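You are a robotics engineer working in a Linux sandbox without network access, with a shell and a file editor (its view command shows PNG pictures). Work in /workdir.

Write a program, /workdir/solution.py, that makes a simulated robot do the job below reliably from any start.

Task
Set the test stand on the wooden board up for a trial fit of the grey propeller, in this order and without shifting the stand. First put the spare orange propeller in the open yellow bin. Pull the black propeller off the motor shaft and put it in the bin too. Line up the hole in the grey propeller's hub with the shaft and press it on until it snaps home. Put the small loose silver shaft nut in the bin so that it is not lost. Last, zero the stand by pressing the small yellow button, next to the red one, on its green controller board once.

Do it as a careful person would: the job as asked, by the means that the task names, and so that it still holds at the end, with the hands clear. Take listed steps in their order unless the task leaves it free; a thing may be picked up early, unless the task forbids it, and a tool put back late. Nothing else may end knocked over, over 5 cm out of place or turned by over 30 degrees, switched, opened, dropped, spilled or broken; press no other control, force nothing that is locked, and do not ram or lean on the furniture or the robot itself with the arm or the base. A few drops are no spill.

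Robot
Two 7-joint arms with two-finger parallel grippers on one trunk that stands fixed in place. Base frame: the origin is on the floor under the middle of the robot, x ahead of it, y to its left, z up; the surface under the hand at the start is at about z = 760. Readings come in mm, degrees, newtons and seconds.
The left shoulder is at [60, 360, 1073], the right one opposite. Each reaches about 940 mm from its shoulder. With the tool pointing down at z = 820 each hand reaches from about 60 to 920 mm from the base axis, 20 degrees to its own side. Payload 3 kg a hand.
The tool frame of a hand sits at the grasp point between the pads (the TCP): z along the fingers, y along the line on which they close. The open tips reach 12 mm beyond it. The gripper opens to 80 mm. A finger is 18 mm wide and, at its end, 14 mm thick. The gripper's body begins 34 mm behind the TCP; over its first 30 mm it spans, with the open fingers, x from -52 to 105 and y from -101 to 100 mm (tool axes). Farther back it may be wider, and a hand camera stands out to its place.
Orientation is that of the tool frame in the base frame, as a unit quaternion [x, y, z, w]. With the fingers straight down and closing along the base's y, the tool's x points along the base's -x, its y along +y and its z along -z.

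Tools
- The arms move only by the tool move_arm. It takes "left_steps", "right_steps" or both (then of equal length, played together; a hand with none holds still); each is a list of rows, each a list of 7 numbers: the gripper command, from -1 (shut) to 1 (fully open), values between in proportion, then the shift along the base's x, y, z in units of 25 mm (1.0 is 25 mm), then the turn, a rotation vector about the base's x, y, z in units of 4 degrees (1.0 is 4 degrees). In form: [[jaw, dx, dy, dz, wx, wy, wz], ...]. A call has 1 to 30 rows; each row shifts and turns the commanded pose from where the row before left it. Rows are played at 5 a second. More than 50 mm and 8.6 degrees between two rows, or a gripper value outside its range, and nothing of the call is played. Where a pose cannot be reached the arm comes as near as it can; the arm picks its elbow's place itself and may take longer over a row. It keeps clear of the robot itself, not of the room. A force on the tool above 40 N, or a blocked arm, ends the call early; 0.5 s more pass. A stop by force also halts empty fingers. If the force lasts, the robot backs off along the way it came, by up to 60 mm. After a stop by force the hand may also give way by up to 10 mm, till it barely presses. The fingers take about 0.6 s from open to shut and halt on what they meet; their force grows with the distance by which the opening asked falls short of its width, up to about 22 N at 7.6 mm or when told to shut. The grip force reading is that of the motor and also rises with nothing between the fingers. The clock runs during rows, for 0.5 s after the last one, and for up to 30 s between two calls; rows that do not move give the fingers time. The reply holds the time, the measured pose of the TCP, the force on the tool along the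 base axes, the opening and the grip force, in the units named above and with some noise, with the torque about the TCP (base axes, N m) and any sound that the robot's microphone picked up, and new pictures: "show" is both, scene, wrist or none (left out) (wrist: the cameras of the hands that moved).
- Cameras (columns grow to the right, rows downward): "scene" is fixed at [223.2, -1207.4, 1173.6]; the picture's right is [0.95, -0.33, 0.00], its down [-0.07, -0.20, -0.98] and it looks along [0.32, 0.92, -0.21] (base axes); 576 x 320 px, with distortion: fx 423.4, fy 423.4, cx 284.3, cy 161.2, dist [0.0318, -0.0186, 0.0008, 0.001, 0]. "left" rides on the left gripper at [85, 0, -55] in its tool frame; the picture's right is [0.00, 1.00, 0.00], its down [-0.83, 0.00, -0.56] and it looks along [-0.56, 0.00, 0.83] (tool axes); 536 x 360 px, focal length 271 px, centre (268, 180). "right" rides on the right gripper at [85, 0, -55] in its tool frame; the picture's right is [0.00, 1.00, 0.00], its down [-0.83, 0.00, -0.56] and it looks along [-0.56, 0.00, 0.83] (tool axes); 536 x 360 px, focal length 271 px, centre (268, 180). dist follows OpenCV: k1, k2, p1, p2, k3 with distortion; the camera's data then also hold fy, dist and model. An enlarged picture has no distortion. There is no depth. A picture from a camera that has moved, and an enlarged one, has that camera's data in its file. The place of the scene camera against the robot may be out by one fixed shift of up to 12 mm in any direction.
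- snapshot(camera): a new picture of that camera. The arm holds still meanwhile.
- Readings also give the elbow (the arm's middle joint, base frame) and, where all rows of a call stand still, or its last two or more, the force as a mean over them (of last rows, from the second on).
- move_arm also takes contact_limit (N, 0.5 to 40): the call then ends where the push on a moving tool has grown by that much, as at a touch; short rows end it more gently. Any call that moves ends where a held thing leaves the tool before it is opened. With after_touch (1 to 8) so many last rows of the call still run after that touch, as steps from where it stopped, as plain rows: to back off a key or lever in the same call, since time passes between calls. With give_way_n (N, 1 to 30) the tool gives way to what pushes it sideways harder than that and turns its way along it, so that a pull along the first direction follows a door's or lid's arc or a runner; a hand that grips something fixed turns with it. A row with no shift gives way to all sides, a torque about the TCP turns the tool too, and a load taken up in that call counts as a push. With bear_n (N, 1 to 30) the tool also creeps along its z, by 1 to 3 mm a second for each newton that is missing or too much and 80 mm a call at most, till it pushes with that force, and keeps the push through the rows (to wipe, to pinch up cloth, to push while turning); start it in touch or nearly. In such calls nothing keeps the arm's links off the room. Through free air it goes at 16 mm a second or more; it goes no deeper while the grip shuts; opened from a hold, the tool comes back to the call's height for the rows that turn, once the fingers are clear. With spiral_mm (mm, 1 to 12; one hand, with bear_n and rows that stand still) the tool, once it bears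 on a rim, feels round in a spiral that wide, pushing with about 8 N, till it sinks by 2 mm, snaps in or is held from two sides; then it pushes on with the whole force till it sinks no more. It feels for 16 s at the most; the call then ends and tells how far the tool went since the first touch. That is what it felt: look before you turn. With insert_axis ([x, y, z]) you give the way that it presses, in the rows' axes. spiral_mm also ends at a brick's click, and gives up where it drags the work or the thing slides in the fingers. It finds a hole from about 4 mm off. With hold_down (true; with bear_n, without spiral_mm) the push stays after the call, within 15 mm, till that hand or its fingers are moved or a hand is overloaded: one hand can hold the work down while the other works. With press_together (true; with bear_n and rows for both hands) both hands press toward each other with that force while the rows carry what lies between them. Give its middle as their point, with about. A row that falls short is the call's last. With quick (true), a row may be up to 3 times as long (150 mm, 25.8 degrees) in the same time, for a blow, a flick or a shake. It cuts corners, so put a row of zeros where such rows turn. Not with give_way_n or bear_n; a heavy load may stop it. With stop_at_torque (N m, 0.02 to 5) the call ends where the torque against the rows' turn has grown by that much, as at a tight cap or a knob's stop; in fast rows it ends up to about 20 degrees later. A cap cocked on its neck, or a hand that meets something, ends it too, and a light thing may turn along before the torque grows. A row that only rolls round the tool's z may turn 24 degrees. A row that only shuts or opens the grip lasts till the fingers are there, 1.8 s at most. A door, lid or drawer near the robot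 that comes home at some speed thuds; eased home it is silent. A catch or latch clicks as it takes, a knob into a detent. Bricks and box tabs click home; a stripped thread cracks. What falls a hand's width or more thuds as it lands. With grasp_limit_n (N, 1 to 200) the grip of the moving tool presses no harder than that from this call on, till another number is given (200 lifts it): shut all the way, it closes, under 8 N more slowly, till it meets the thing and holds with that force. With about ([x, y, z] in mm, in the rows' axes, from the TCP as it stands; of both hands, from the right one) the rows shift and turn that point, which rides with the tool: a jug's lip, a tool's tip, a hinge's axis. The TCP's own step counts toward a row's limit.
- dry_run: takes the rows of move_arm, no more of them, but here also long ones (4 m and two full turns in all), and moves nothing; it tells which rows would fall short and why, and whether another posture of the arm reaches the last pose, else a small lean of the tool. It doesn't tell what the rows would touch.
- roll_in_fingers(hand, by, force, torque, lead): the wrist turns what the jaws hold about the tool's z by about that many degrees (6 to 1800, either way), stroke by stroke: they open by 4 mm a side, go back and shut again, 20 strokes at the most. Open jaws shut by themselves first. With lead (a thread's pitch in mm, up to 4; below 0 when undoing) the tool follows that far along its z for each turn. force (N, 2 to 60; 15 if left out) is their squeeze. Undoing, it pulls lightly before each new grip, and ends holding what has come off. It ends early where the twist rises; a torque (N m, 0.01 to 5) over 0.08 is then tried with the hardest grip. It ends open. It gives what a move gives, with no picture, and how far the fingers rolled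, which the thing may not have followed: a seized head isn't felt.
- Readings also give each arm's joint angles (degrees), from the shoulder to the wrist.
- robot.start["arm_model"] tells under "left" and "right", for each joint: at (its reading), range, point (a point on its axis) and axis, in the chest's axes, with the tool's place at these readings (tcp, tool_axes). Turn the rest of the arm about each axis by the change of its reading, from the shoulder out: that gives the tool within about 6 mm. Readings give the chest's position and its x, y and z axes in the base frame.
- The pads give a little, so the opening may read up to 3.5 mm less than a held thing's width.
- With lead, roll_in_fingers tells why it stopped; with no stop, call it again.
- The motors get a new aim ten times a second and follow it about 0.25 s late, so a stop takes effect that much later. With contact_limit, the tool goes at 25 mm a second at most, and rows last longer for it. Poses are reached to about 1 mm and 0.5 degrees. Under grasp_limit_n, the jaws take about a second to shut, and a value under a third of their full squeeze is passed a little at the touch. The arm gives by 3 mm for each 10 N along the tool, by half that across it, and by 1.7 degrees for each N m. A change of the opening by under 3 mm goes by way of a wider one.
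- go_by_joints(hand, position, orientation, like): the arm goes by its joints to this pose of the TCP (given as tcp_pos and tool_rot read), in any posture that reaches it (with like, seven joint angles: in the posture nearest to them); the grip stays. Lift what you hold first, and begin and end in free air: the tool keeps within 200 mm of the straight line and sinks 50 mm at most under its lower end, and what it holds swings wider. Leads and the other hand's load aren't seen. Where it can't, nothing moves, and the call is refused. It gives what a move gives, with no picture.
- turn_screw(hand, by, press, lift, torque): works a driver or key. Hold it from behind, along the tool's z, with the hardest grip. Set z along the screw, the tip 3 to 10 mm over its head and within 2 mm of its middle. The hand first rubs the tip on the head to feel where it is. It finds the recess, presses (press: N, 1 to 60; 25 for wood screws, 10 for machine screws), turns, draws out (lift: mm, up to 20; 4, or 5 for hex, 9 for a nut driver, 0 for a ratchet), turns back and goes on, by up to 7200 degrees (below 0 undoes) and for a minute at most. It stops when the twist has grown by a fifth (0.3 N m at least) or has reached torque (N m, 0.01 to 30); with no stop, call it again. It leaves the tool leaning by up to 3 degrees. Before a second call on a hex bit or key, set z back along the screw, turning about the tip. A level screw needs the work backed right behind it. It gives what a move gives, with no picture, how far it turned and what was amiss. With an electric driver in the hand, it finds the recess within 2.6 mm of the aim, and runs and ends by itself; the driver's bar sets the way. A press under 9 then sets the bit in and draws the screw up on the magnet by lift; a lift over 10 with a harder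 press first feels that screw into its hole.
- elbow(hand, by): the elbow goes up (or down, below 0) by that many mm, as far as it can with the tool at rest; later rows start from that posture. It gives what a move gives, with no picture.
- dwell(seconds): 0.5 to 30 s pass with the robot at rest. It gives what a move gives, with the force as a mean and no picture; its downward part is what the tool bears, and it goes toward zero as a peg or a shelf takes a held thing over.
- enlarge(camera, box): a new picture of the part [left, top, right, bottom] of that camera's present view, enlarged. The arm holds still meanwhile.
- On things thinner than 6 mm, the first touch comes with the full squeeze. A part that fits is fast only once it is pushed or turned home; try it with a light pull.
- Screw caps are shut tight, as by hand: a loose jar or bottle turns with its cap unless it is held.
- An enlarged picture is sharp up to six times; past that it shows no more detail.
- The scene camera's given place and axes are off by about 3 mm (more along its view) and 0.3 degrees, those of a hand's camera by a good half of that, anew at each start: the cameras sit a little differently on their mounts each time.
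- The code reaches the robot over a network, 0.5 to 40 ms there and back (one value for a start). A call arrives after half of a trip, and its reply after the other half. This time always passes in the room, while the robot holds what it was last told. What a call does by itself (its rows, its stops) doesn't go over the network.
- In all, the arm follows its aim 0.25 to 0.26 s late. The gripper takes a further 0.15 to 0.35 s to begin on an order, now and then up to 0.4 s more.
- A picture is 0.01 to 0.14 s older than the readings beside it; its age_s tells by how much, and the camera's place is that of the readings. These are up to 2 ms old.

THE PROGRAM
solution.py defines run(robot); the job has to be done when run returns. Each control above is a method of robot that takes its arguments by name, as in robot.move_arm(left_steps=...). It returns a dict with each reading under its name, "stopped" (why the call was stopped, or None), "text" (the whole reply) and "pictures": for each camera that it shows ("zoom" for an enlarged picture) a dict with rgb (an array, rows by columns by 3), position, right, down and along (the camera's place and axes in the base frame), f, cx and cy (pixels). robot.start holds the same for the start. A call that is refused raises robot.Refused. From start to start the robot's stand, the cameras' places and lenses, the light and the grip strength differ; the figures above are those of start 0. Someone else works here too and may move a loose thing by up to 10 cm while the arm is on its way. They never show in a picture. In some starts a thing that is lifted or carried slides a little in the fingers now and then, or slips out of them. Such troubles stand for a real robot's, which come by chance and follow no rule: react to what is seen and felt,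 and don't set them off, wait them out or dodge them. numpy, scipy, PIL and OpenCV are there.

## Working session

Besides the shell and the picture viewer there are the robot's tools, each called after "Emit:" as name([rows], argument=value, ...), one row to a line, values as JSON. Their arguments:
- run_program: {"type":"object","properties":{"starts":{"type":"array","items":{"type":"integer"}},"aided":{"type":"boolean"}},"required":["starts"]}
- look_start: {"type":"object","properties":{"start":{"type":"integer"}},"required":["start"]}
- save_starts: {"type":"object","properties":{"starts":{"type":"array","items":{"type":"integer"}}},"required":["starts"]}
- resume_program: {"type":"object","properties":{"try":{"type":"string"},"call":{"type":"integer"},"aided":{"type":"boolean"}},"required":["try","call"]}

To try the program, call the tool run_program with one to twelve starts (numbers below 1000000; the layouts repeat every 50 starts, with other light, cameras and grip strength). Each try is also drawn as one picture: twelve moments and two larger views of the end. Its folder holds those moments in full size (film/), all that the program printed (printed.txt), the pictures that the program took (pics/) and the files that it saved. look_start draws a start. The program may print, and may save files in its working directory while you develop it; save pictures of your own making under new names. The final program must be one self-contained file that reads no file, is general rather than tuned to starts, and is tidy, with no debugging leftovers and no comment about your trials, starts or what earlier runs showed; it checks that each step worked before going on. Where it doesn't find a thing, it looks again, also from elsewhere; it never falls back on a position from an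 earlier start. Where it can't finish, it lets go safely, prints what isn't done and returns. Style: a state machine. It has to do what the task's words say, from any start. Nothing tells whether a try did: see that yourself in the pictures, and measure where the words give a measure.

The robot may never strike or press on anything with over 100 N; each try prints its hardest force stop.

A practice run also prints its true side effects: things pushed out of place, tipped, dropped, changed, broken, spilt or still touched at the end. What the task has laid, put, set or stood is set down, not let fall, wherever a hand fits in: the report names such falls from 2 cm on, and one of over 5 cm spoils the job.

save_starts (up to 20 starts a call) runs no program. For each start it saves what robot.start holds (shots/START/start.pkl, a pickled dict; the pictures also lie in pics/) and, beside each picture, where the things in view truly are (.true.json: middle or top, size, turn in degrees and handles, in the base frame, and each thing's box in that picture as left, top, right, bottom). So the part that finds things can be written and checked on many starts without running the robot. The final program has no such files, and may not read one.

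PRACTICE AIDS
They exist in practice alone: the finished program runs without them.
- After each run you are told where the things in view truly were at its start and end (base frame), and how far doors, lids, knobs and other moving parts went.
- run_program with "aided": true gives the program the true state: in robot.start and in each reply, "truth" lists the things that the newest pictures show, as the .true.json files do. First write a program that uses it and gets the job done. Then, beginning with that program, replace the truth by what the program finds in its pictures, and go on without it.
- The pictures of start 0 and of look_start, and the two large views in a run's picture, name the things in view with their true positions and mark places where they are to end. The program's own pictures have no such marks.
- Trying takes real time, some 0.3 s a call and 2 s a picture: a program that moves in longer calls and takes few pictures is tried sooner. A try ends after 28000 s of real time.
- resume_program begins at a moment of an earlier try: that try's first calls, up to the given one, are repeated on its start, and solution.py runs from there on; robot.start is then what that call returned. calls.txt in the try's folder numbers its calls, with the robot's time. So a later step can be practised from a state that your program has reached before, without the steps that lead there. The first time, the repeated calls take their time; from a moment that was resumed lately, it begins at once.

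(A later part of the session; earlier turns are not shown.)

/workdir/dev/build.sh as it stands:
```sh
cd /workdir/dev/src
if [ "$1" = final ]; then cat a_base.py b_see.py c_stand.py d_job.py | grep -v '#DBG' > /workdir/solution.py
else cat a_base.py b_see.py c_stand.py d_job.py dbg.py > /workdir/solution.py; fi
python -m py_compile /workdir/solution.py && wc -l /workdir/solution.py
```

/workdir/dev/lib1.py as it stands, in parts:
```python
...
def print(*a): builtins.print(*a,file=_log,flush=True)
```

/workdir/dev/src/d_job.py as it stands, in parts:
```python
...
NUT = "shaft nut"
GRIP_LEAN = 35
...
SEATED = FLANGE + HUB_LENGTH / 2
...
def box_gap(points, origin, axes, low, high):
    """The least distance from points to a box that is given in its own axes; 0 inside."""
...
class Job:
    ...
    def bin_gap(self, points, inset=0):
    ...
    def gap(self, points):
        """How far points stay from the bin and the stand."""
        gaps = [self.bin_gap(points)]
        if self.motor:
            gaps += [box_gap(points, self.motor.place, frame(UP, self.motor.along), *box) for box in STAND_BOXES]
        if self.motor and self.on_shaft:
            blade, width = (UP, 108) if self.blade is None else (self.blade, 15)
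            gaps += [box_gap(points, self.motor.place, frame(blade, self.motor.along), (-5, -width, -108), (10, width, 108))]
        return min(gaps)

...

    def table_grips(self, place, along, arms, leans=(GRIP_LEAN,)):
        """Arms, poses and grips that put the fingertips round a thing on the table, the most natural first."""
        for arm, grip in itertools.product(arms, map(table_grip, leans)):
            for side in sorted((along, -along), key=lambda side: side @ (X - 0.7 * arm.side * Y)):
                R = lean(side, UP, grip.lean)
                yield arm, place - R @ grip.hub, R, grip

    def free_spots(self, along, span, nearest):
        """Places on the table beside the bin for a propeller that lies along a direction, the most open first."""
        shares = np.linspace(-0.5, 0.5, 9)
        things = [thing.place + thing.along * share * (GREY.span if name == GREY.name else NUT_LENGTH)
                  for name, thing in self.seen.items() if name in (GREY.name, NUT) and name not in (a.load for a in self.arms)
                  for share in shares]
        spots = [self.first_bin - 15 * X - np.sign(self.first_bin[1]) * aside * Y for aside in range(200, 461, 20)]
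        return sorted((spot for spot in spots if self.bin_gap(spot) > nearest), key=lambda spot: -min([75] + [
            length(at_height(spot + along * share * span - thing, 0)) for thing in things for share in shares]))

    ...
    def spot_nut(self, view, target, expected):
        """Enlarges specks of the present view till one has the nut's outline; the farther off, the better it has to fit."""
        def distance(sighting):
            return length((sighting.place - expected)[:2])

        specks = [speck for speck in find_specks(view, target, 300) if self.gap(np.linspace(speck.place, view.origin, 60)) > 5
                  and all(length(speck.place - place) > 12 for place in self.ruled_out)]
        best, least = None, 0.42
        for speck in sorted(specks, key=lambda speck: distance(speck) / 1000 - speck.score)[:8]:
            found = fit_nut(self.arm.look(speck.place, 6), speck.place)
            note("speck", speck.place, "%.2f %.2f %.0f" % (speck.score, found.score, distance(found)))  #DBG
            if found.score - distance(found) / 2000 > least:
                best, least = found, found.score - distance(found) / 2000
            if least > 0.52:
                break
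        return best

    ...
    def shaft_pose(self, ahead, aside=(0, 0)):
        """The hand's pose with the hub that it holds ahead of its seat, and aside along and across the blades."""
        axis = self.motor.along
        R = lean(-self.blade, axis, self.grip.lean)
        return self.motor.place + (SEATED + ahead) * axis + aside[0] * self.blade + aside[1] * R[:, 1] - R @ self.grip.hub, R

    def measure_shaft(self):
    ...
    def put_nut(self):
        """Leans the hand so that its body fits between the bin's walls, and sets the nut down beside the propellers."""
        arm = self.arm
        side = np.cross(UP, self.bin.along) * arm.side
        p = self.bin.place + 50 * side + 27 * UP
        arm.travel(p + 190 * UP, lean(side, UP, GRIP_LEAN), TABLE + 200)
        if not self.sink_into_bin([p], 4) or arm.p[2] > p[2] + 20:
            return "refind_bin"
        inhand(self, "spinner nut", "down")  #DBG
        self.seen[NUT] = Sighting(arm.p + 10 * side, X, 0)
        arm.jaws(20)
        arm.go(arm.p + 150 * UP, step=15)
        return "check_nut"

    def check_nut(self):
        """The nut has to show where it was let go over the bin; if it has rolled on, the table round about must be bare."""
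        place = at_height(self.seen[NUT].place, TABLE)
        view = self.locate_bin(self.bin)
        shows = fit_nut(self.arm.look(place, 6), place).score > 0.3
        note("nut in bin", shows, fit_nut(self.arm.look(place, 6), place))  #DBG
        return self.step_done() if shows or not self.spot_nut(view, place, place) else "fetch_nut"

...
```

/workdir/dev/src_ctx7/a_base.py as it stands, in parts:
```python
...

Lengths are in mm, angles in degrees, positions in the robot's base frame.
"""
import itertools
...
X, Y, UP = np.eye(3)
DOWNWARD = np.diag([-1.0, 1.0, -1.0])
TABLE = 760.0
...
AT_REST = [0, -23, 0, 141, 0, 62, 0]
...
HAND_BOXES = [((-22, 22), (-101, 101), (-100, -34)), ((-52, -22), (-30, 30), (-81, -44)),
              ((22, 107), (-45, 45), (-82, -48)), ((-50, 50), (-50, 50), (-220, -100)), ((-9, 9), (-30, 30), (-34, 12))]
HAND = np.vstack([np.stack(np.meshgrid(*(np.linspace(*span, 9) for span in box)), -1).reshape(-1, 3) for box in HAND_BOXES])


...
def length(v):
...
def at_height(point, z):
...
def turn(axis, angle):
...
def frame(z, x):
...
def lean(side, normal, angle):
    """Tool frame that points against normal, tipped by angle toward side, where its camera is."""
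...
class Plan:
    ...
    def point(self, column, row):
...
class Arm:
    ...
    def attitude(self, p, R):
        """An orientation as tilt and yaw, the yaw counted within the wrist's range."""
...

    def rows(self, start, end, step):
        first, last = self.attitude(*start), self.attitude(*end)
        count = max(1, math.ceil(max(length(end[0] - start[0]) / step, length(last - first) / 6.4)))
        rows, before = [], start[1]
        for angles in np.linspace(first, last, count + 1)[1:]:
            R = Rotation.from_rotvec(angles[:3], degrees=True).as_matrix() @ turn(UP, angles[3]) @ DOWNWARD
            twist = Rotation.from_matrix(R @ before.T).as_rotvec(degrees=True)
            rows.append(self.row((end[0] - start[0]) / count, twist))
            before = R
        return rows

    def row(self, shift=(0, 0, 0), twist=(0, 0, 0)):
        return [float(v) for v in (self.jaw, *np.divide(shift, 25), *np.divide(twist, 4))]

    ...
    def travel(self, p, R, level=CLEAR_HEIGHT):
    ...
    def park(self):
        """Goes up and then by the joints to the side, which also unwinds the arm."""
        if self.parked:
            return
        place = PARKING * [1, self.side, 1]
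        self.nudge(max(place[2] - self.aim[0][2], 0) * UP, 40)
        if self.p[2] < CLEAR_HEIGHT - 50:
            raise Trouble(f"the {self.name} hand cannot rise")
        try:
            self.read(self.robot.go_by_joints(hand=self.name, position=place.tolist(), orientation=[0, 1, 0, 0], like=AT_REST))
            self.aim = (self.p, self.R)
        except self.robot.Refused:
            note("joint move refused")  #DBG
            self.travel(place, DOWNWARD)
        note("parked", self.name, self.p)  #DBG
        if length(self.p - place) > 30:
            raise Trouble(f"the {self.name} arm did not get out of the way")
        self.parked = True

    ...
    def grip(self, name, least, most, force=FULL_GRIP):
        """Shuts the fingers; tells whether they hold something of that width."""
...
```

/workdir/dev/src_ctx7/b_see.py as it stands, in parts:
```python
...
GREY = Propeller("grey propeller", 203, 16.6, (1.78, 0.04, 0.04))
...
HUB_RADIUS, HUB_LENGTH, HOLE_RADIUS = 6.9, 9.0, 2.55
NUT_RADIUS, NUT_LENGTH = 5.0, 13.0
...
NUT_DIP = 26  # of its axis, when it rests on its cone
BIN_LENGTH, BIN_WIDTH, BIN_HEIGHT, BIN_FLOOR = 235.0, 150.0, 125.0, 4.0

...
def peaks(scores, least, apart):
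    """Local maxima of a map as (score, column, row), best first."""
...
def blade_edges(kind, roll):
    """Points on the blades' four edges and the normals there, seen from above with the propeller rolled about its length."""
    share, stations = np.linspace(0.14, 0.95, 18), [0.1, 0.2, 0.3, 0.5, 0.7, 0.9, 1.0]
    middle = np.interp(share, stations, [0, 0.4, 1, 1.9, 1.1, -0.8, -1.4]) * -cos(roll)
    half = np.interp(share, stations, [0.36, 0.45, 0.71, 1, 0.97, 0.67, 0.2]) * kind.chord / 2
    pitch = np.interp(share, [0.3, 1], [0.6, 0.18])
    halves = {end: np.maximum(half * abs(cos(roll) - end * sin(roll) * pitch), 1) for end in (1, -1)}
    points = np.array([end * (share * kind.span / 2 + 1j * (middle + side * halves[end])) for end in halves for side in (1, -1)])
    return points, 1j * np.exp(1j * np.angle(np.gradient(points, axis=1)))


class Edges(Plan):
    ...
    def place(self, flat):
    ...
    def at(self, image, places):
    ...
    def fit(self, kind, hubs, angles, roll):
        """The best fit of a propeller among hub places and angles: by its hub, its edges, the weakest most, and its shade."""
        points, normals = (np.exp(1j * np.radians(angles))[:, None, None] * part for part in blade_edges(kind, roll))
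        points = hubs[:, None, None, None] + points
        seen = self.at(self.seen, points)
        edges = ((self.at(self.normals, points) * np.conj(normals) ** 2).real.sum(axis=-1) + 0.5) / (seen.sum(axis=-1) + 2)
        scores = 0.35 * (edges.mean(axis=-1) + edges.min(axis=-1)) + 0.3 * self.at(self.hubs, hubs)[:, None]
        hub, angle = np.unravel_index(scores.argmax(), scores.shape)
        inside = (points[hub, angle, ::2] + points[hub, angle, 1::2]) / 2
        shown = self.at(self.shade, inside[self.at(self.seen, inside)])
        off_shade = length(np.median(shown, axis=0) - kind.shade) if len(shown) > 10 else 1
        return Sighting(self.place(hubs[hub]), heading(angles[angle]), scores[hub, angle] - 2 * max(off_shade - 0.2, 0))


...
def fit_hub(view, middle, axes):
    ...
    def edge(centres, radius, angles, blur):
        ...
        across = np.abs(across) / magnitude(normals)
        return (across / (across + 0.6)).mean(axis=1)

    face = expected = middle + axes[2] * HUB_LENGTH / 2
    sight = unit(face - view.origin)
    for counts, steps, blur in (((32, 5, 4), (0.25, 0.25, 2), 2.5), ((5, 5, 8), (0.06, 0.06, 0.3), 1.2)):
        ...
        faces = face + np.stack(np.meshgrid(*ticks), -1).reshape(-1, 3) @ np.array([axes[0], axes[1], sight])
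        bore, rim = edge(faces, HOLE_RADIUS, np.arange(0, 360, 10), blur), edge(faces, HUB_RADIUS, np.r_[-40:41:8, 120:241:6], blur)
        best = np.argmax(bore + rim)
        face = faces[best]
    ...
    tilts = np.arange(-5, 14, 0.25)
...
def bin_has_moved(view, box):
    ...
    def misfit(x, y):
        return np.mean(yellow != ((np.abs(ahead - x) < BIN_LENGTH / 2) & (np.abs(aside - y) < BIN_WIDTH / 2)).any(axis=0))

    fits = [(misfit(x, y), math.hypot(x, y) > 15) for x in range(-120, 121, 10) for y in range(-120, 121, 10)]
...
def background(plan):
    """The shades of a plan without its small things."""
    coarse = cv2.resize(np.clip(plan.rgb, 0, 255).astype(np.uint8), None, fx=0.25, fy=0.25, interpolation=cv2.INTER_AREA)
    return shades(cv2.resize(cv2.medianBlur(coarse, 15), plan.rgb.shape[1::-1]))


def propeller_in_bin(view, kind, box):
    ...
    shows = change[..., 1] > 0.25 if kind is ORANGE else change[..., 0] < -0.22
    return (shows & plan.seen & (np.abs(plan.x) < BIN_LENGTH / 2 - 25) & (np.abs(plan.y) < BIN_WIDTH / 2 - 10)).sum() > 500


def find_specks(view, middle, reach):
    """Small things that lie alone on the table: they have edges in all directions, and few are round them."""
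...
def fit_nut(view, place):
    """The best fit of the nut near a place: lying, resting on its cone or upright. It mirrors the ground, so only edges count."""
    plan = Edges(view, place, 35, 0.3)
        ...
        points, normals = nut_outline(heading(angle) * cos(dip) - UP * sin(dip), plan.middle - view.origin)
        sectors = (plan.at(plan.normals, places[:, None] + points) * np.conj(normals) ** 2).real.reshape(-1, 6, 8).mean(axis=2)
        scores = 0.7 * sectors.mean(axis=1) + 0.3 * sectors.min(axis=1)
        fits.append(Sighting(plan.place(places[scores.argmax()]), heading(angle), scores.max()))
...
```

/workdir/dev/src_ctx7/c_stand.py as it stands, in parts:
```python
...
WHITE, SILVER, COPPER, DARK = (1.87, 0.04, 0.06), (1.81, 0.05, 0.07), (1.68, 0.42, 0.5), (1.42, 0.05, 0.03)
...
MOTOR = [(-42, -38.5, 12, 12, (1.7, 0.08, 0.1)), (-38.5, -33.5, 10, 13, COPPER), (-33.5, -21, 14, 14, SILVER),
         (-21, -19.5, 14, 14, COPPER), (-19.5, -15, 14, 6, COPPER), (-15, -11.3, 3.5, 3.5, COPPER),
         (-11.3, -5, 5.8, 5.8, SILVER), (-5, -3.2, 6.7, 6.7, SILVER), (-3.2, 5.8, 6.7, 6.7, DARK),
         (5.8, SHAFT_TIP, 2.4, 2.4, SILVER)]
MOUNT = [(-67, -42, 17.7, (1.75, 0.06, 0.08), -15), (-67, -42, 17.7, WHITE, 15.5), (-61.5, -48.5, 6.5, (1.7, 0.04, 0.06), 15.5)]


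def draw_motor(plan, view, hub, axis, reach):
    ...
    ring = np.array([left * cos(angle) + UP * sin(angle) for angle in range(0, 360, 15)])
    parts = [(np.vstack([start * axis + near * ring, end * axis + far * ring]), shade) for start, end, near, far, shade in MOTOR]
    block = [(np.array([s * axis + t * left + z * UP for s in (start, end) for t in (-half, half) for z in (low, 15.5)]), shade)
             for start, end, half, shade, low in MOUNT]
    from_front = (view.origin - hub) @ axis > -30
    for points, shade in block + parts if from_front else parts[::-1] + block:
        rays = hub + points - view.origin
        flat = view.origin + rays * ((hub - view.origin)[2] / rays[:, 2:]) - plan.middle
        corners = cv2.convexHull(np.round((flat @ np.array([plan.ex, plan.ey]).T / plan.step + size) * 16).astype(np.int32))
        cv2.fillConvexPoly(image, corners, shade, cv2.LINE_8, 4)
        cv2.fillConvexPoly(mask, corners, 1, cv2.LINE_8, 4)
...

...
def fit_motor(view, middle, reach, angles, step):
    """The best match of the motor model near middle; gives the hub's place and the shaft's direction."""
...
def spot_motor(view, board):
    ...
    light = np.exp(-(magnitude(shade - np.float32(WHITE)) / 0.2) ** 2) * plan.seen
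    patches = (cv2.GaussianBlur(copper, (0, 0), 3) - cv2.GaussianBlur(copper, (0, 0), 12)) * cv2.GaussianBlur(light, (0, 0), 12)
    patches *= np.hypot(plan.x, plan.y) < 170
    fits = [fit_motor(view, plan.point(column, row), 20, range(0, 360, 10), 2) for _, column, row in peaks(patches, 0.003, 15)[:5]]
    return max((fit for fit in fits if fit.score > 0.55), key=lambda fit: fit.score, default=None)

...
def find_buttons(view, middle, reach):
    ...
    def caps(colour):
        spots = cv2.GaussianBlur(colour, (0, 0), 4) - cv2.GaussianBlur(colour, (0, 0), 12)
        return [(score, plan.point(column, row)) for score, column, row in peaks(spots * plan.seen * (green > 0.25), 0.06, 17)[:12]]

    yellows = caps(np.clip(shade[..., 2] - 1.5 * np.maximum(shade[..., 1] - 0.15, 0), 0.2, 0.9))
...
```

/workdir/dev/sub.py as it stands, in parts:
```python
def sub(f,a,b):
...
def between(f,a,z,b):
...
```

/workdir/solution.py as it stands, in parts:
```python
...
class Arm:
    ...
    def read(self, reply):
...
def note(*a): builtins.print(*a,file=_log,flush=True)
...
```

```bash
cd /workdir; n=0; for f in runs/0{2,3,4}*/log.txt; do grep -q ">>>> measure_shaft" $f || continue; n=$((n+1)); awk -v f=${f:5:12} '/^>>>>/{st=$2} /slipped/&&/TROUBLE/{print f, st, $3, prev} {p=$0; sub(/F \[.*w /,"w ",p); sub(/J \[[^]]*\]/,"",p); sub(/\(left.*|\(right.*/,"",p); prev=p}' $f; done | cut -c1-140; echo $n
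```

```text
033_start10/ lay_in_bin the INDUCED orange propeller 802 [559.2 201.7 897.4]
033_start10/ hand_over the INDUCED black propeller 116 [618.7 -95.2 909.9]
033_start10/ fit_propeller the INDUCED grey propeller 428 [730.6 -50.  879. ]
033_start10/ put_nut the INDUCED shaft nut 356 [504.5  52.7 960.5]
033_start12/ lay_in_bin the INDUCED orange propeller 485 [ 529.9  -15.7 1009.6]
033_start12/ hand_over the INDUCED black propeller 152 [ 631.2 -128.6  908.4]
033_start13/ lay_in_bin the INDUCED orange propeller 488 [ 431.7   33.4 1009.7]
033_start13/ hand_over the INDUCED black propeller 185 [ 504.1 -109.5  909.8]
033_start13/ hand_over the INDUCED black propeller 265 [ 436.2 -170.8  910.1]
033_start13/ fit_propeller the INDUCED grey propeller 160 [525.4  10.2 930.4]
033_start13/ fit_propeller the INDUCED grey propeller 133 [576.4 -52.9 929.1]
033_start14/ lay_in_bin the INDUCED orange propeller 315 [ 441.4 -127.7 1010.3]
033_start14/ lay_in_bin the 159 left 31 [ 482.8   -9.2 1010.9] w the 
033_start14/ hand_over the 195 right 28 [ 473.4 -191.1  910.3] w th 
033_start14/ pull_propeller the INDUCED black propeller 50 [704.4 -44.6 904.7]
033_start14/ fit_propeller the INDUCED grey propeller 348 [730.4  -7.8 886.1]
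033_start14/ put_nut the INDUCED shaft nut 478 [511.6 176.7 960.3]
033_start8/l hand_over the INDUCED orange propeller 236 [ 535.4 -245.8  910.1]
033_start8/l hand_over the INDUCED black propeller 126 [ 652.5 -111.3  909.2]
033_start8/l fit_propeller the INDUCED grey propeller 218 [680.2 -29.8 930.4]
033_start9/l lay_in_bin the INDUCED orange propeller 593 [ 472.6  143.1 1011.7]
033_start9/l hand_over the INDUCED black propeller 97 [579.9 -41.8 909.4]
033_start9/l fit_propeller the INDUCED grey propeller 217 [584.5  25.3 929.1]
033_start9/l fit_propeller the INDUCED grey propeller 214 [636.2  31.6 931.2]
033_start9/l put_nut the INDUCED shaft nut 61 [ 546. -120.  923.]
033_start9/l put_nut the INDUCED shaft nut 374 [495.2 133.2 964.4]
034_start3/l hand_over black 151 left 13 [ 479.6 -148.   864.4] w 0.1  heard: thud  
037_start0/l hand_over orange INDUCED orange propeller [554.   68.3 760. ]
037_start0/l hand_over black INDUCED black propeller [598.6  69.  760. ]
037_start0/l fit_propeller grey INDUCED grey propeller [517.9 305.8 760. ]
037_start2/l hand_over orange 78 right 27 [ 500.4  -18.1 1009.3] w th 
037_start2/l hand_over black INDUCED black propeller [496.1  84.  760. ]
037_start2/l fit_propeller grey INDUCED grey propeller [453.8  74.2 760. ]
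037_start3/l hand_over orange INDUCED orange propeller [521.5 113.4 760. ]
037_start3/l hand_over black INDUCED black propeller [519.8 133.3 760. ]
037_start3/l fit_propeller grey INDUCED grey propeller [511.6 131.1 760. ]
038_start0/l hand_over orange INDUCED orange propeller [554.   28.1 760. ]
038_start0/l hand_over black INDUCED black propeller [599.1  29.  760. ]
038_start0/l fit_propeller grey INDUCED grey propeller [517.5 349.9 760. ]
038_start0/l put_nut shaft INDUCED shaft nut [534.1 316.2 760. ]
038_start1/l hand_over orange INDUCED orange propeller [492.3  89.6 760. ]
038_start1/l hand_over black INDUCED black propeller [666.9  -9.  874.7]
038_start1/l fit_propeller grey INDUCED grey propeller [637.5 -54.9 874.7]
038_start1/l put_nut shaft INDUCED shaft nut [434.  364.3 760. ]
039_start14/ lay_in_bin orange 100 left 21 [559.9 200.1 910.7] w the {'contact_limit': 8}
042_start26/ lay_in_bin orange 106 left 28 [ 557.8  201.6 1011.8] w the 
042_start27/ hand_over orange 78 right 30 [ 536.4 -181.7  910.3] w th 
043_start29/ put_nut shaft 264 left 22 [564.4  11.9 967.5] w the 
043_start33/ put_nut shaft 249 left 22 [613.1   9.2 965.5] w the 
049_start101 lay_in_bin orange 105 left 21 [508.8 251.6 973.6] w the  {'contact_limit': 8}
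049_start103 put_nut shaft 256 left 20 [567.  -16.6 965. ] w the  
049_start45/ lay_in_bin orange 107 left 28 [ 458.2  -32.3 1011.6] w the 
049_start46/ hand_over orange 77 right 30 [ 543.5 -199.8  908.6] w th 
049_start46/ fetch_propeller orange 108 right 4 [ 608.3 -229.4  825.3] w 0.1    
049_start48/ put_nut shaft 257 left 22 [617.2 -10.9 965.6] w the 
0
```

```bash
cd /workdir; bash dev/build.sh final; python - <<'E'
import ast,re,collections
s=open('solution.py').read(); t=ast.parse(s)
words=collections.Counter(re.findall(r'[A-Za-z_]\w*',s))
defs=set()
for n in ast.walk(t):
    if isinstance(n,(ast.FunctionDef,ast.ClassDef)): defs.add(n.name)
    if isinstance(n,ast.Name) and isinstance(n.ctx,ast.Store): defs.add(n.id)
    if isinstance(n,ast.Attribute) and isinstance(n.ctx,ast.Store): defs.add(n.attr)
    if isinstance(n,(ast.Import,ast.ImportFrom)):
        for a in n.names: defs.add(a.asname or a.name)
print('once:',[d for d in defs if words[d]<2])
for f in ast.walk(t):
    if isinstance(f,ast.FunctionDef):
        st={n.id for n in ast.walk(f) if isinstance(n,ast.Name) and isinstance(n.ctx,ast.Store)}|{a.arg for a in f.args.args}
        ld={n.id for n in ast.walk(f) if isinstance(n,ast.Name) and isinstance(n.ctx,ast.Load)}
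        if st-ld-{'_','self'}: print(f.name,st-ld-{'_','self'})
print([(i+1,len(l)) for i,l in enumerate(s.splitlines()) if len(l)>120])
print(re.findall(r'note\(|inhand\(|[^.]log\(|open\(|truth',s))
E
grep -n "#" solution.py | grep -v "# ---"
```

```text
1500 /workdir/solution.py
once: ['BIN_FLOOR']
[(33, 124), (292, 127), (401, 127), (457, 125), (463, 129), (498, 126), (502, 123), (561, 132), (621, 122), (629, 121), (638, 123), (666, 130), (672, 127), (690, 128), (699, 129), (700, 128), (706, 124), (767, 128), (769, 131), (841, 132), (966, 125), (992, 126), (1092, 124), (1096, 126), (1280, 125), (1391, 124)]
[]
19:# The robot's own measures (tool frame).
22:CAMERA_AXES = Rotation.from_euler("zy", [90, -CAMERA_TILT], degrees=True).as_matrix()  # right, down, along
25:PAD_CORNER = np.array([0.0, 33.5, 81.5])  # between the pads' rear corners, in camera axes
401:NUT_PROFILE = [(-6.4, 5.0), (-5.6, 5.0), (-2.4, 4.5), (1.5, 3.8), (4.3, 2.7), (5.8, 1.5), (6.4, 0.5)]  # along its axis, radius
402:NUT_DIP = 26  # of its axis, when it rests on its cone
477:        self.normals = (slope ** 2).mean(axis=2) / (energy + faint) * self.seen  # at twice their angle
565:    if abs(depth) < 2.5:  # less than the picture tells about depth
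681:SHAFT_TIP, FLANGE = 12.0, -3.2  # along the shaft, from the hub's place
682:STAND_BOXES = [((-75, -22, -120), (15, 22, 20)), ((-230, -150, -120), (-8, 125, -75))]  # the motor's post, the board
685:# From the rear: start and end along the axis (0 is the hub's middle), radius at both, shade.
866:SHAFT_GRIP = Grip(np.array([-3.4, 0.0, 5.2]), GRIP_LEAN)  # off the table the fingers can go deeper
870:PINCH_HEIGHT = BIN_HEIGHT - 30  # as low as the hand goes over the bin's rim
1372:        if not (arm.grip(NUT, 5, 15, force=8) and arm.grip(NUT, 5, 15)):  # gently first, for it is a cone
```

```bash
cd /workdir; python - <<'E'
exec(open('/workdir/dev/sub.py').read())
sub('a_base.py','''Lengths are in mm, angles in degrees, positions in the robot's base frame.
''','''The state machine (class Job) goes through these states, and to recover whenever a check fails:

    survey
    orange propeller:  fetch_propeller, hand_over, lay_in_bin, check_bin
    black propeller:   measure_shaft, pull_propeller, hand_over, lay_in_bin, check_bin
    grey propeller:    fetch_propeller, fit_propeller, check_fit
    shaft nut:         fetch_nut, put_nut, check_nut
    zero button:       find_button, press_button
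    finish

Lengths are in mm, angles in degrees, positions in the robot's base frame.
''')
sub('a_base.py','''              ((22, 107), (-45, 45), (-82, -48)), ((-50, 50), (-50, 50), (-220, -100)), ((-9, 9), (-30, 30), (-34, 12))]
HAND = np.vstack([np.stack(np.meshgrid(*(np.linspace(*span, 9) for span in box)), -1).reshape(-1, 3) for box in HAND_BOXES])
''','''              ((22, 107), (-45, 45), (-82, -48)), ((-50, 50), (-50, 50), (-220, -100)), ((-9, 9), (-30, 30), (-34, 12))]
HAND = np.array([point for box in HAND_BOXES for point in itertools.product(*(np.linspace(*span, 9) for span in box))])
''')
sub('a_base.py','''            self.read(self.robot.go_by_joints(hand=self.name, position=place.tolist(), orientation=[0, 1, 0, 0], like=AT_REST))
''','''            self.read(self.robot.go_by_joints(hand=self.name, position=place.tolist(), orientation=[0, 1, 0, 0],
                                              like=AT_REST))
''')
sub('b_see.py','''NUT_PROFILE = [(-6.4, 5.0), (-5.6, 5.0), (-2.4, 4.5), (1.5, 3.8), (4.3, 2.7), (5.8, 1.5), (6.4, 0.5)]  # along its axis, radius
''','''# Places along the nut's axis and its radius there.
NUT_PROFILE = [(-6.4, 5.0), (-5.6, 5.0), (-2.4, 4.5), (1.5, 3.8), (4.3, 2.7), (5.8, 1.5), (6.4, 0.5)]
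''')
sub('b_see.py','BIN_LENGTH, BIN_WIDTH, BIN_HEIGHT, BIN_FLOOR = 235.0, 150.0, 125.0, 4.0','BIN_LENGTH, BIN_WIDTH, BIN_HEIGHT = 235.0, 150.0, 125.0')
sub('b_see.py','''"""Points on the blades' four edges and the normals there, seen from above with the propeller rolled about its length."""''','''"""Points and normals of the blades' four edges, seen from above with the propeller rolled about its length."""''')
sub('b_see.py','''    points = np.array([end * (share * kind.span / 2 + 1j * (middle + side * halves[end])) for end in halves for side in (1, -1)])
''','''    points = np.array([end * (share * kind.span / 2 + 1j * (middle + side * halves[end]))
                       for end in halves for side in (1, -1)])
''')
sub('b_see.py','''"""The best fit of a propeller among hub places and angles: by its hub, its edges, the weakest most, and its shade."""''','''"""The best fit of a propeller among hub places and angles, judged by its hub, its edges and its shade."""''')
sub('b_see.py','''        edges = ((self.at(self.normals, points) * np.conj(normals) ** 2).real.sum(axis=-1) + 0.5) / (seen.sum(axis=-1) + 2)
''','''        agreement = (self.at(self.normals, points) * np.conj(normals) ** 2).real
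        edges = (agreement.sum(axis=-1) + 0.5) / (seen.sum(axis=-1) + 2)
''')
sub('b_see.py','''        bore, rim = edge(faces, HOLE_RADIUS, np.arange(0, 360, 10), blur), edge(faces, HUB_RADIUS, np.r_[-40:41:8, 120:241:6], blur)
''','''        bore = edge(faces, HOLE_RADIUS, np.arange(0, 360, 10), blur)
        rim = edge(faces, HUB_RADIUS, np.r_[-40:41:8, 120:241:6], blur)
''')
sub('b_see.py','''        return np.mean(yellow != ((np.abs(ahead - x) < BIN_LENGTH / 2) & (np.abs(aside - y) < BIN_WIDTH / 2)).any(axis=0))
''','''        inside = (np.abs(ahead - x) < BIN_LENGTH / 2) & (np.abs(aside - y) < BIN_WIDTH / 2)
        return np.mean(yellow != inside.any(axis=0))
''')
sub('b_see.py','''    coarse = cv2.resize(np.clip(plan.rgb, 0, 255).astype(np.uint8), None, fx=0.25, fy=0.25, interpolation=cv2.INTER_AREA)
''','''    rgb = np.clip(plan.rgb, 0, 255).astype(np.uint8)
    coarse = cv2.resize(rgb, None, fx=0.25, fy=0.25, interpolation=cv2.INTER_AREA)
''')
sub('b_see.py','''    return (shows & plan.seen & (np.abs(plan.x) < BIN_LENGTH / 2 - 25) & (np.abs(plan.y) < BIN_WIDTH / 2 - 10)).sum() > 500
''','''    floor = plan.seen & (np.abs(plan.x) < BIN_LENGTH / 2 - 25) & (np.abs(plan.y) < BIN_WIDTH / 2 - 10)
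    return (shows & floor).sum() > 500
''')
sub('b_see.py','''"""The best fit of the nut near a place: lying, resting on its cone or upright. It mirrors the ground, so only edges count."""''','''"""The best fit of the nut near a place: lying, on its cone or upright. Being shiny, it is judged by edges alone."""''')
sub('b_see.py','''        sectors = (plan.at(plan.normals, places[:, None] + points) * np.conj(normals) ** 2).real.reshape(-1, 6, 8).mean(axis=2)
''','''        agreement = (plan.at(plan.normals, places[:, None] + points) * np.conj(normals) ** 2).real
        sectors = agreement.reshape(-1, 6, 8).mean(axis=2)
''')
sub('c_stand.py','''MOUNT = [(-67, -42, 17.7, (1.75, 0.06, 0.08), -15), (-67, -42, 17.7, WHITE, 15.5), (-61.5, -48.5, 6.5, (1.7, 0.04, 0.06), 15.5)]
''','''# Blocks behind the motor: start and end along the axis, half width, shade, lower edge.
MOUNT = [(-67, -42, 17.7, (1.75, 0.06, 0.08), -15), (-67, -42, 17.7, WHITE, 15.5),
         (-61.5, -48.5, 6.5, (1.7, 0.04, 0.06), 15.5)]
''')
sub('c_stand.py','''    parts = [(np.vstack([start * axis + near * ring, end * axis + far * ring]), shade) for start, end, near, far, shade in MOTOR]
    block = [(np.array([s * axis + t * left + z * UP for s in (start, end) for t in (-half, half) for z in (low, 15.5)]), shade)
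             for start, end, half, shade, low in MOUNT]
''','''    parts = [(np.vstack([start * axis + near * ring, end * axis + far * ring]), shade)
             for start, end, near, far, shade in MOTOR]
    block = [(np.array([*itertools.product((start, end), (-half, half), (low, 15.5))]) @ [axis, left, UP], shade)
             for start, end, half, shade, low in MOUNT]
''')
sub('c_stand.py','''        corners = cv2.convexHull(np.round((flat @ np.array([plan.ex, plan.ey]).T / plan.step + size) * 16).astype(np.int32))
''','''        cells = flat @ np.array([plan.ex, plan.ey]).T / plan.step + size
        corners = cv2.convexHull(np.round(cells * 16).astype(np.int32))
''')
sub('c_stand.py','''    patches = (cv2.GaussianBlur(copper, (0, 0), 3) - cv2.GaussianBlur(copper, (0, 0), 12)) * cv2.GaussianBlur(light, (0, 0), 12)
    patches *= np.hypot(plan.x, plan.y) < 170
    fits = [fit_motor(view, plan.point(column, row), 20, range(0, 360, 10), 2) for _, column, row in peaks(patches, 0.003, 15)[:5]]
''','''    patches = cv2.GaussianBlur(copper, (0, 0), 3) - cv2.GaussianBlur(copper, (0, 0), 12)
    patches *= cv2.GaussianBlur(light, (0, 0), 12) * (np.hypot(plan.x, plan.y) < 170)
    fits = [fit_motor(view, plan.point(column, row), 20, range(0, 360, 10), 2)
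            for _, column, row in peaks(patches, 0.003, 15)[:5]]
''')
sub('c_stand.py','''        return [(score, plan.point(column, row)) for score, column, row in peaks(spots * plan.seen * (green > 0.25), 0.06, 17)[:12]]
''','''        spots *= plan.seen & (green > 0.25)
        return [(score, plan.point(column, row)) for score, column, row in peaks(spots, 0.06, 17)[:12]]
''')
sub('d_job.py','''            gaps += [box_gap(points, self.motor.place, frame(blade, self.motor.along), (-5, -width, -108), (10, width, 108))]
''','''            box = (-5, -width, -108), (10, width, 108)
            gaps += [box_gap(points, self.motor.place, frame(blade, self.motor.along), *box)]
''')
sub('d_job.py','''        shares = np.linspace(-0.5, 0.5, 9)
        things = [thing.place + thing.along * share * (GREY.span if name == GREY.name else NUT_LENGTH)
                  for name, thing in self.seen.items() if name in (GREY.name, NUT) and name not in (a.load for a in self.arms)
                  for share in shares]
''','''        shares, sizes = np.linspace(-0.5, 0.5, 9), {GREY.name: GREY.span, NUT: NUT_LENGTH}
        things = [thing.place + thing.along * share * sizes[name] for name, thing in self.seen.items()
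                  if name in sizes and name not in (arm.load for arm in self.arms) for share in shares]
''')
sub('d_job.py','''"""Enlarges specks of the present view till one has the nut's outline; the farther off, the better it has to fit."""''','''"""Enlarges specks in the view till one has the nut's outline; the farther off, the better it has to fit."""''')
sub('d_job.py','''        specks = [speck for speck in find_specks(view, target, 300) if self.gap(np.linspace(speck.place, view.origin, 60)) > 5
''','''        specks = [speck for speck in find_specks(view, target, 300)
                  if self.gap(np.linspace(speck.place, view.origin, 60)) > 5
''')
sub('d_job.py','''        return self.motor.place + (SEATED + ahead) * axis + aside[0] * self.blade + aside[1] * R[:, 1] - R @ self.grip.hub, R
''','''        hub = self.motor.place + (SEATED + ahead) * axis + aside[0] * self.blade + aside[1] * R[:, 1]
        return hub - R @ self.grip.hub, R
''')
sub('d_job.py','''"""The nut has to show where it was let go over the bin; if it has rolled on, the table round about must be bare."""''','''"""The nut has to show where it was let go; if it has rolled on, the table round the bin must be bare."""''')
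E
bash dev/build.sh final; awk 'length>120{print FILENAME": "FNR": "length}' solution.py
```

```text
1527 /workdir/solution.py
```

```bash
cd /workdir; for s in 48 103; do sed -n '/^TROUBLE/,/find_button/p' runs/049_start$s/log.txt | grep "^speck\|^near\|>>>>" | cut -c1-120; done; grep -h "^NUT" runs/04[01]*/log.txt | sed 's/.*off //' | sort -n | tr '\n' ' '
```

```text
>>>> recover
>>>> fetch_nut
speck [ 654.2 -119.9  765. ] 0.43 0.68 111
near Sighting(place=array([ 653. , -121.1,  766. ]), along=array([1., 0., 0.]), score=np.float64(0.5980462408848111)) Gr
>>>> put_nut
>>>> check_nut
>>>> find_button
>>>> recover
>>>> fetch_nut
speck [ 609.  -129.6  765. ] 0.37 0.55 121
speck [719.   -3.6 765. ] 0.12 0.12 145
speck [731.   89.4 765. ] 0.13 0.27 192
speck [347.  -91.6 765. ] 0.13 0.35 241
speck [ 292.  -104.6  765. ] 0.08 0.22 291
speck [295.   36.4 765. ] 0.05 0.29 274
near Sighting(place=array([ 612.6, -127.8,  766. ]), along=array([ 1. , -0.2,  0. ]), score=np.float64(0.410504428875848
>>>> put_nut
>>>> check_nut
>>>> find_button
NUT 0 [ 543. -120.  765.] -90.0 90 NUT 0 [ 593. -170.  765.] -90.0 90 NUT 0 [ 643. -120.  765.] -90.0 90 NUT 0 [ 643. -170.  765.] -90.0 90 NUT 0 [ 643. -170.  765.] -90.0 90 NUT 1 [ 656. -113.  765.] -137.0 90 NUT 1 [579. 253. 769.] -139.0 90 NUT 1 [586.  50. 765.] -119.0 90 NUT 1 [719. -73. 765.] -176.0 116 NUT 1 [793.  30. 765.] -117.0 116 NUT 2 [ 619. -155.  765.] -129.0 90 NUT 2 [472. -96. 765.] -103.0 90 NUT 2 [600. -94. 765.] 172.0 90 NUT 2 [832.  35. 765.] -142.0 116 NUT 3 [533.  33. 765.] -64.0 90 NUT 3 [674. -99. 765.] 62.0 90 NUT 3 [723. -45. 765.] -64.0 116 NUT 4 [ 573. -150.  767.] -165.0 0 NUT 4 [ 584. -128.  765.] -31.0 90 NUT 4 [588. -76. 765.] 70.0 90 NUT 5 [527. -85. 765.] 96.0 116 NUT 5 [588. -76. 765.] 70.0 90 NUT 5 [662.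 -93. 767.] 38.0 0 NUT 6 [ 480. -141.  765.] 69.0 90 NUT 6 [ 611. -217.  765.] 47.0 90 NUT 6 [588. -76. 765.] 70.0 90 NUT 7 [588. -76. 765.] 70.0 90 NUT 7 [617.   9. 765.] 41.0 116 NUT 7 [641.  41. 765.] 64.0 90 NUT 8 [ 484. -105.  765.] 121.0 90 NUT 8 [ 576. -141.  765.] 116.0 116 NUT 8 [588. -76. 765.] 70.0 90 NUT 9 [588. -76. 765.] 70.0 90 NUT 9 [617. -78. 765.] 79.0 116 NUT 9 [752. -68. 765.] 30.0 116 1 2 3 4 30 34 35 39 44 47 49 52 53 59 62 63 67 75 99 284 
```

```bash
cd /workdir; python - <<'E'
exec(open('/workdir/dev/sub.py').read())
between('a_base.py','    def rows(self, start, end, step):','    def row(self, shift','''    def between(self, start, end, step):
        """Poses at even steps from start to end, both included."""
        first, last = self.attitude(*start), self.attitude(*end)
        count = 1 + max(1, math.ceil(max(length(end[0] - start[0]) / step, length(last - first) / 6.4)))
        return [(p, Rotation.from_rotvec(angles[:3], degrees=True).as_matrix() @ turn(UP, angles[3]) @ DOWNWARD)
                for p, angles in zip(np.linspace(start[0], end[0], count), np.linspace(first, last, count))]

    def rows(self, start, end, step):
        poses = self.between(start, end, step)
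        return [self.row(after[0] - before[0], Rotation.from_matrix(after[1] @ before[1].T).as_rotvec(degrees=True))
                for before, after in zip(poses, poses[1:])]

''')
sub('d_job.py','''    def table_grips(self, place''','''    def lowest_level(self, arm, p, R):
        """How low the hand may set out on a straight line to a pose, with room for a bin that someone has moved."""
        for level in TABLE + np.arange(80, 201, 20):
            poses = arm.between((at_height(arm.p, level), arm.R), (p, R), 20)
            swept = np.vstack([place + HAND @ turned.T for place, turned in poses])
            if min(self.gap(swept), self.bin_gap(swept, -100)) > 12:
                break
        return level

    def table_grips(self, place''')
sub('d_job.py','''        arm.travel(p + 190 * UP, lean(side, UP, GRIP_LEAN), TABLE + 200)
''','''        above = p + 190 * UP, lean(side, UP, GRIP_LEAN)
        note("level", self.lowest_level(arm, *above))  #DBG
        arm.travel(*above, self.lowest_level(arm, *above))
''')
E
bash dev/build.sh; grep -n "def between" -A14 solution.py
```

```text
1587 /workdir/solution.py
233:    def between(self, start, end, step):
234-        """Poses at even steps from start to end, both included."""
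235-        first, last = self.attitude(*start), self.attitude(*end)
236-        count = 1 + max(1, math.ceil(max(length(end[0] - start[0]) / step, length(last - first) / 6.4)))
237-        return [(p, Rotation.from_rotvec(angles[:3], degrees=True).as_matrix() @ turn(UP, angles[3]) @ DOWNWARD)
238-                for p, angles in zip(np.linspace(start[0], end[0], count), np.linspace(first, last, count))]
239-
240-    def rows(self, start, end, step):
241-        poses = self.between(start, end, step)
242-        return [self.row(after[0] - before[0], Rotation.from_matrix(after[1] @ before[1].T).as_rotvec(degrees=True))
243-                for before, after in zip(poses, poses[1:])]
244-
245-    def row(self, shift=(0, 0, 0), twist=(0, 0, 0)):
246-        return [float(v) for v in (self.jaw, *np.divide(shift, 25), *np.divide(twist, 4))]
247-
```

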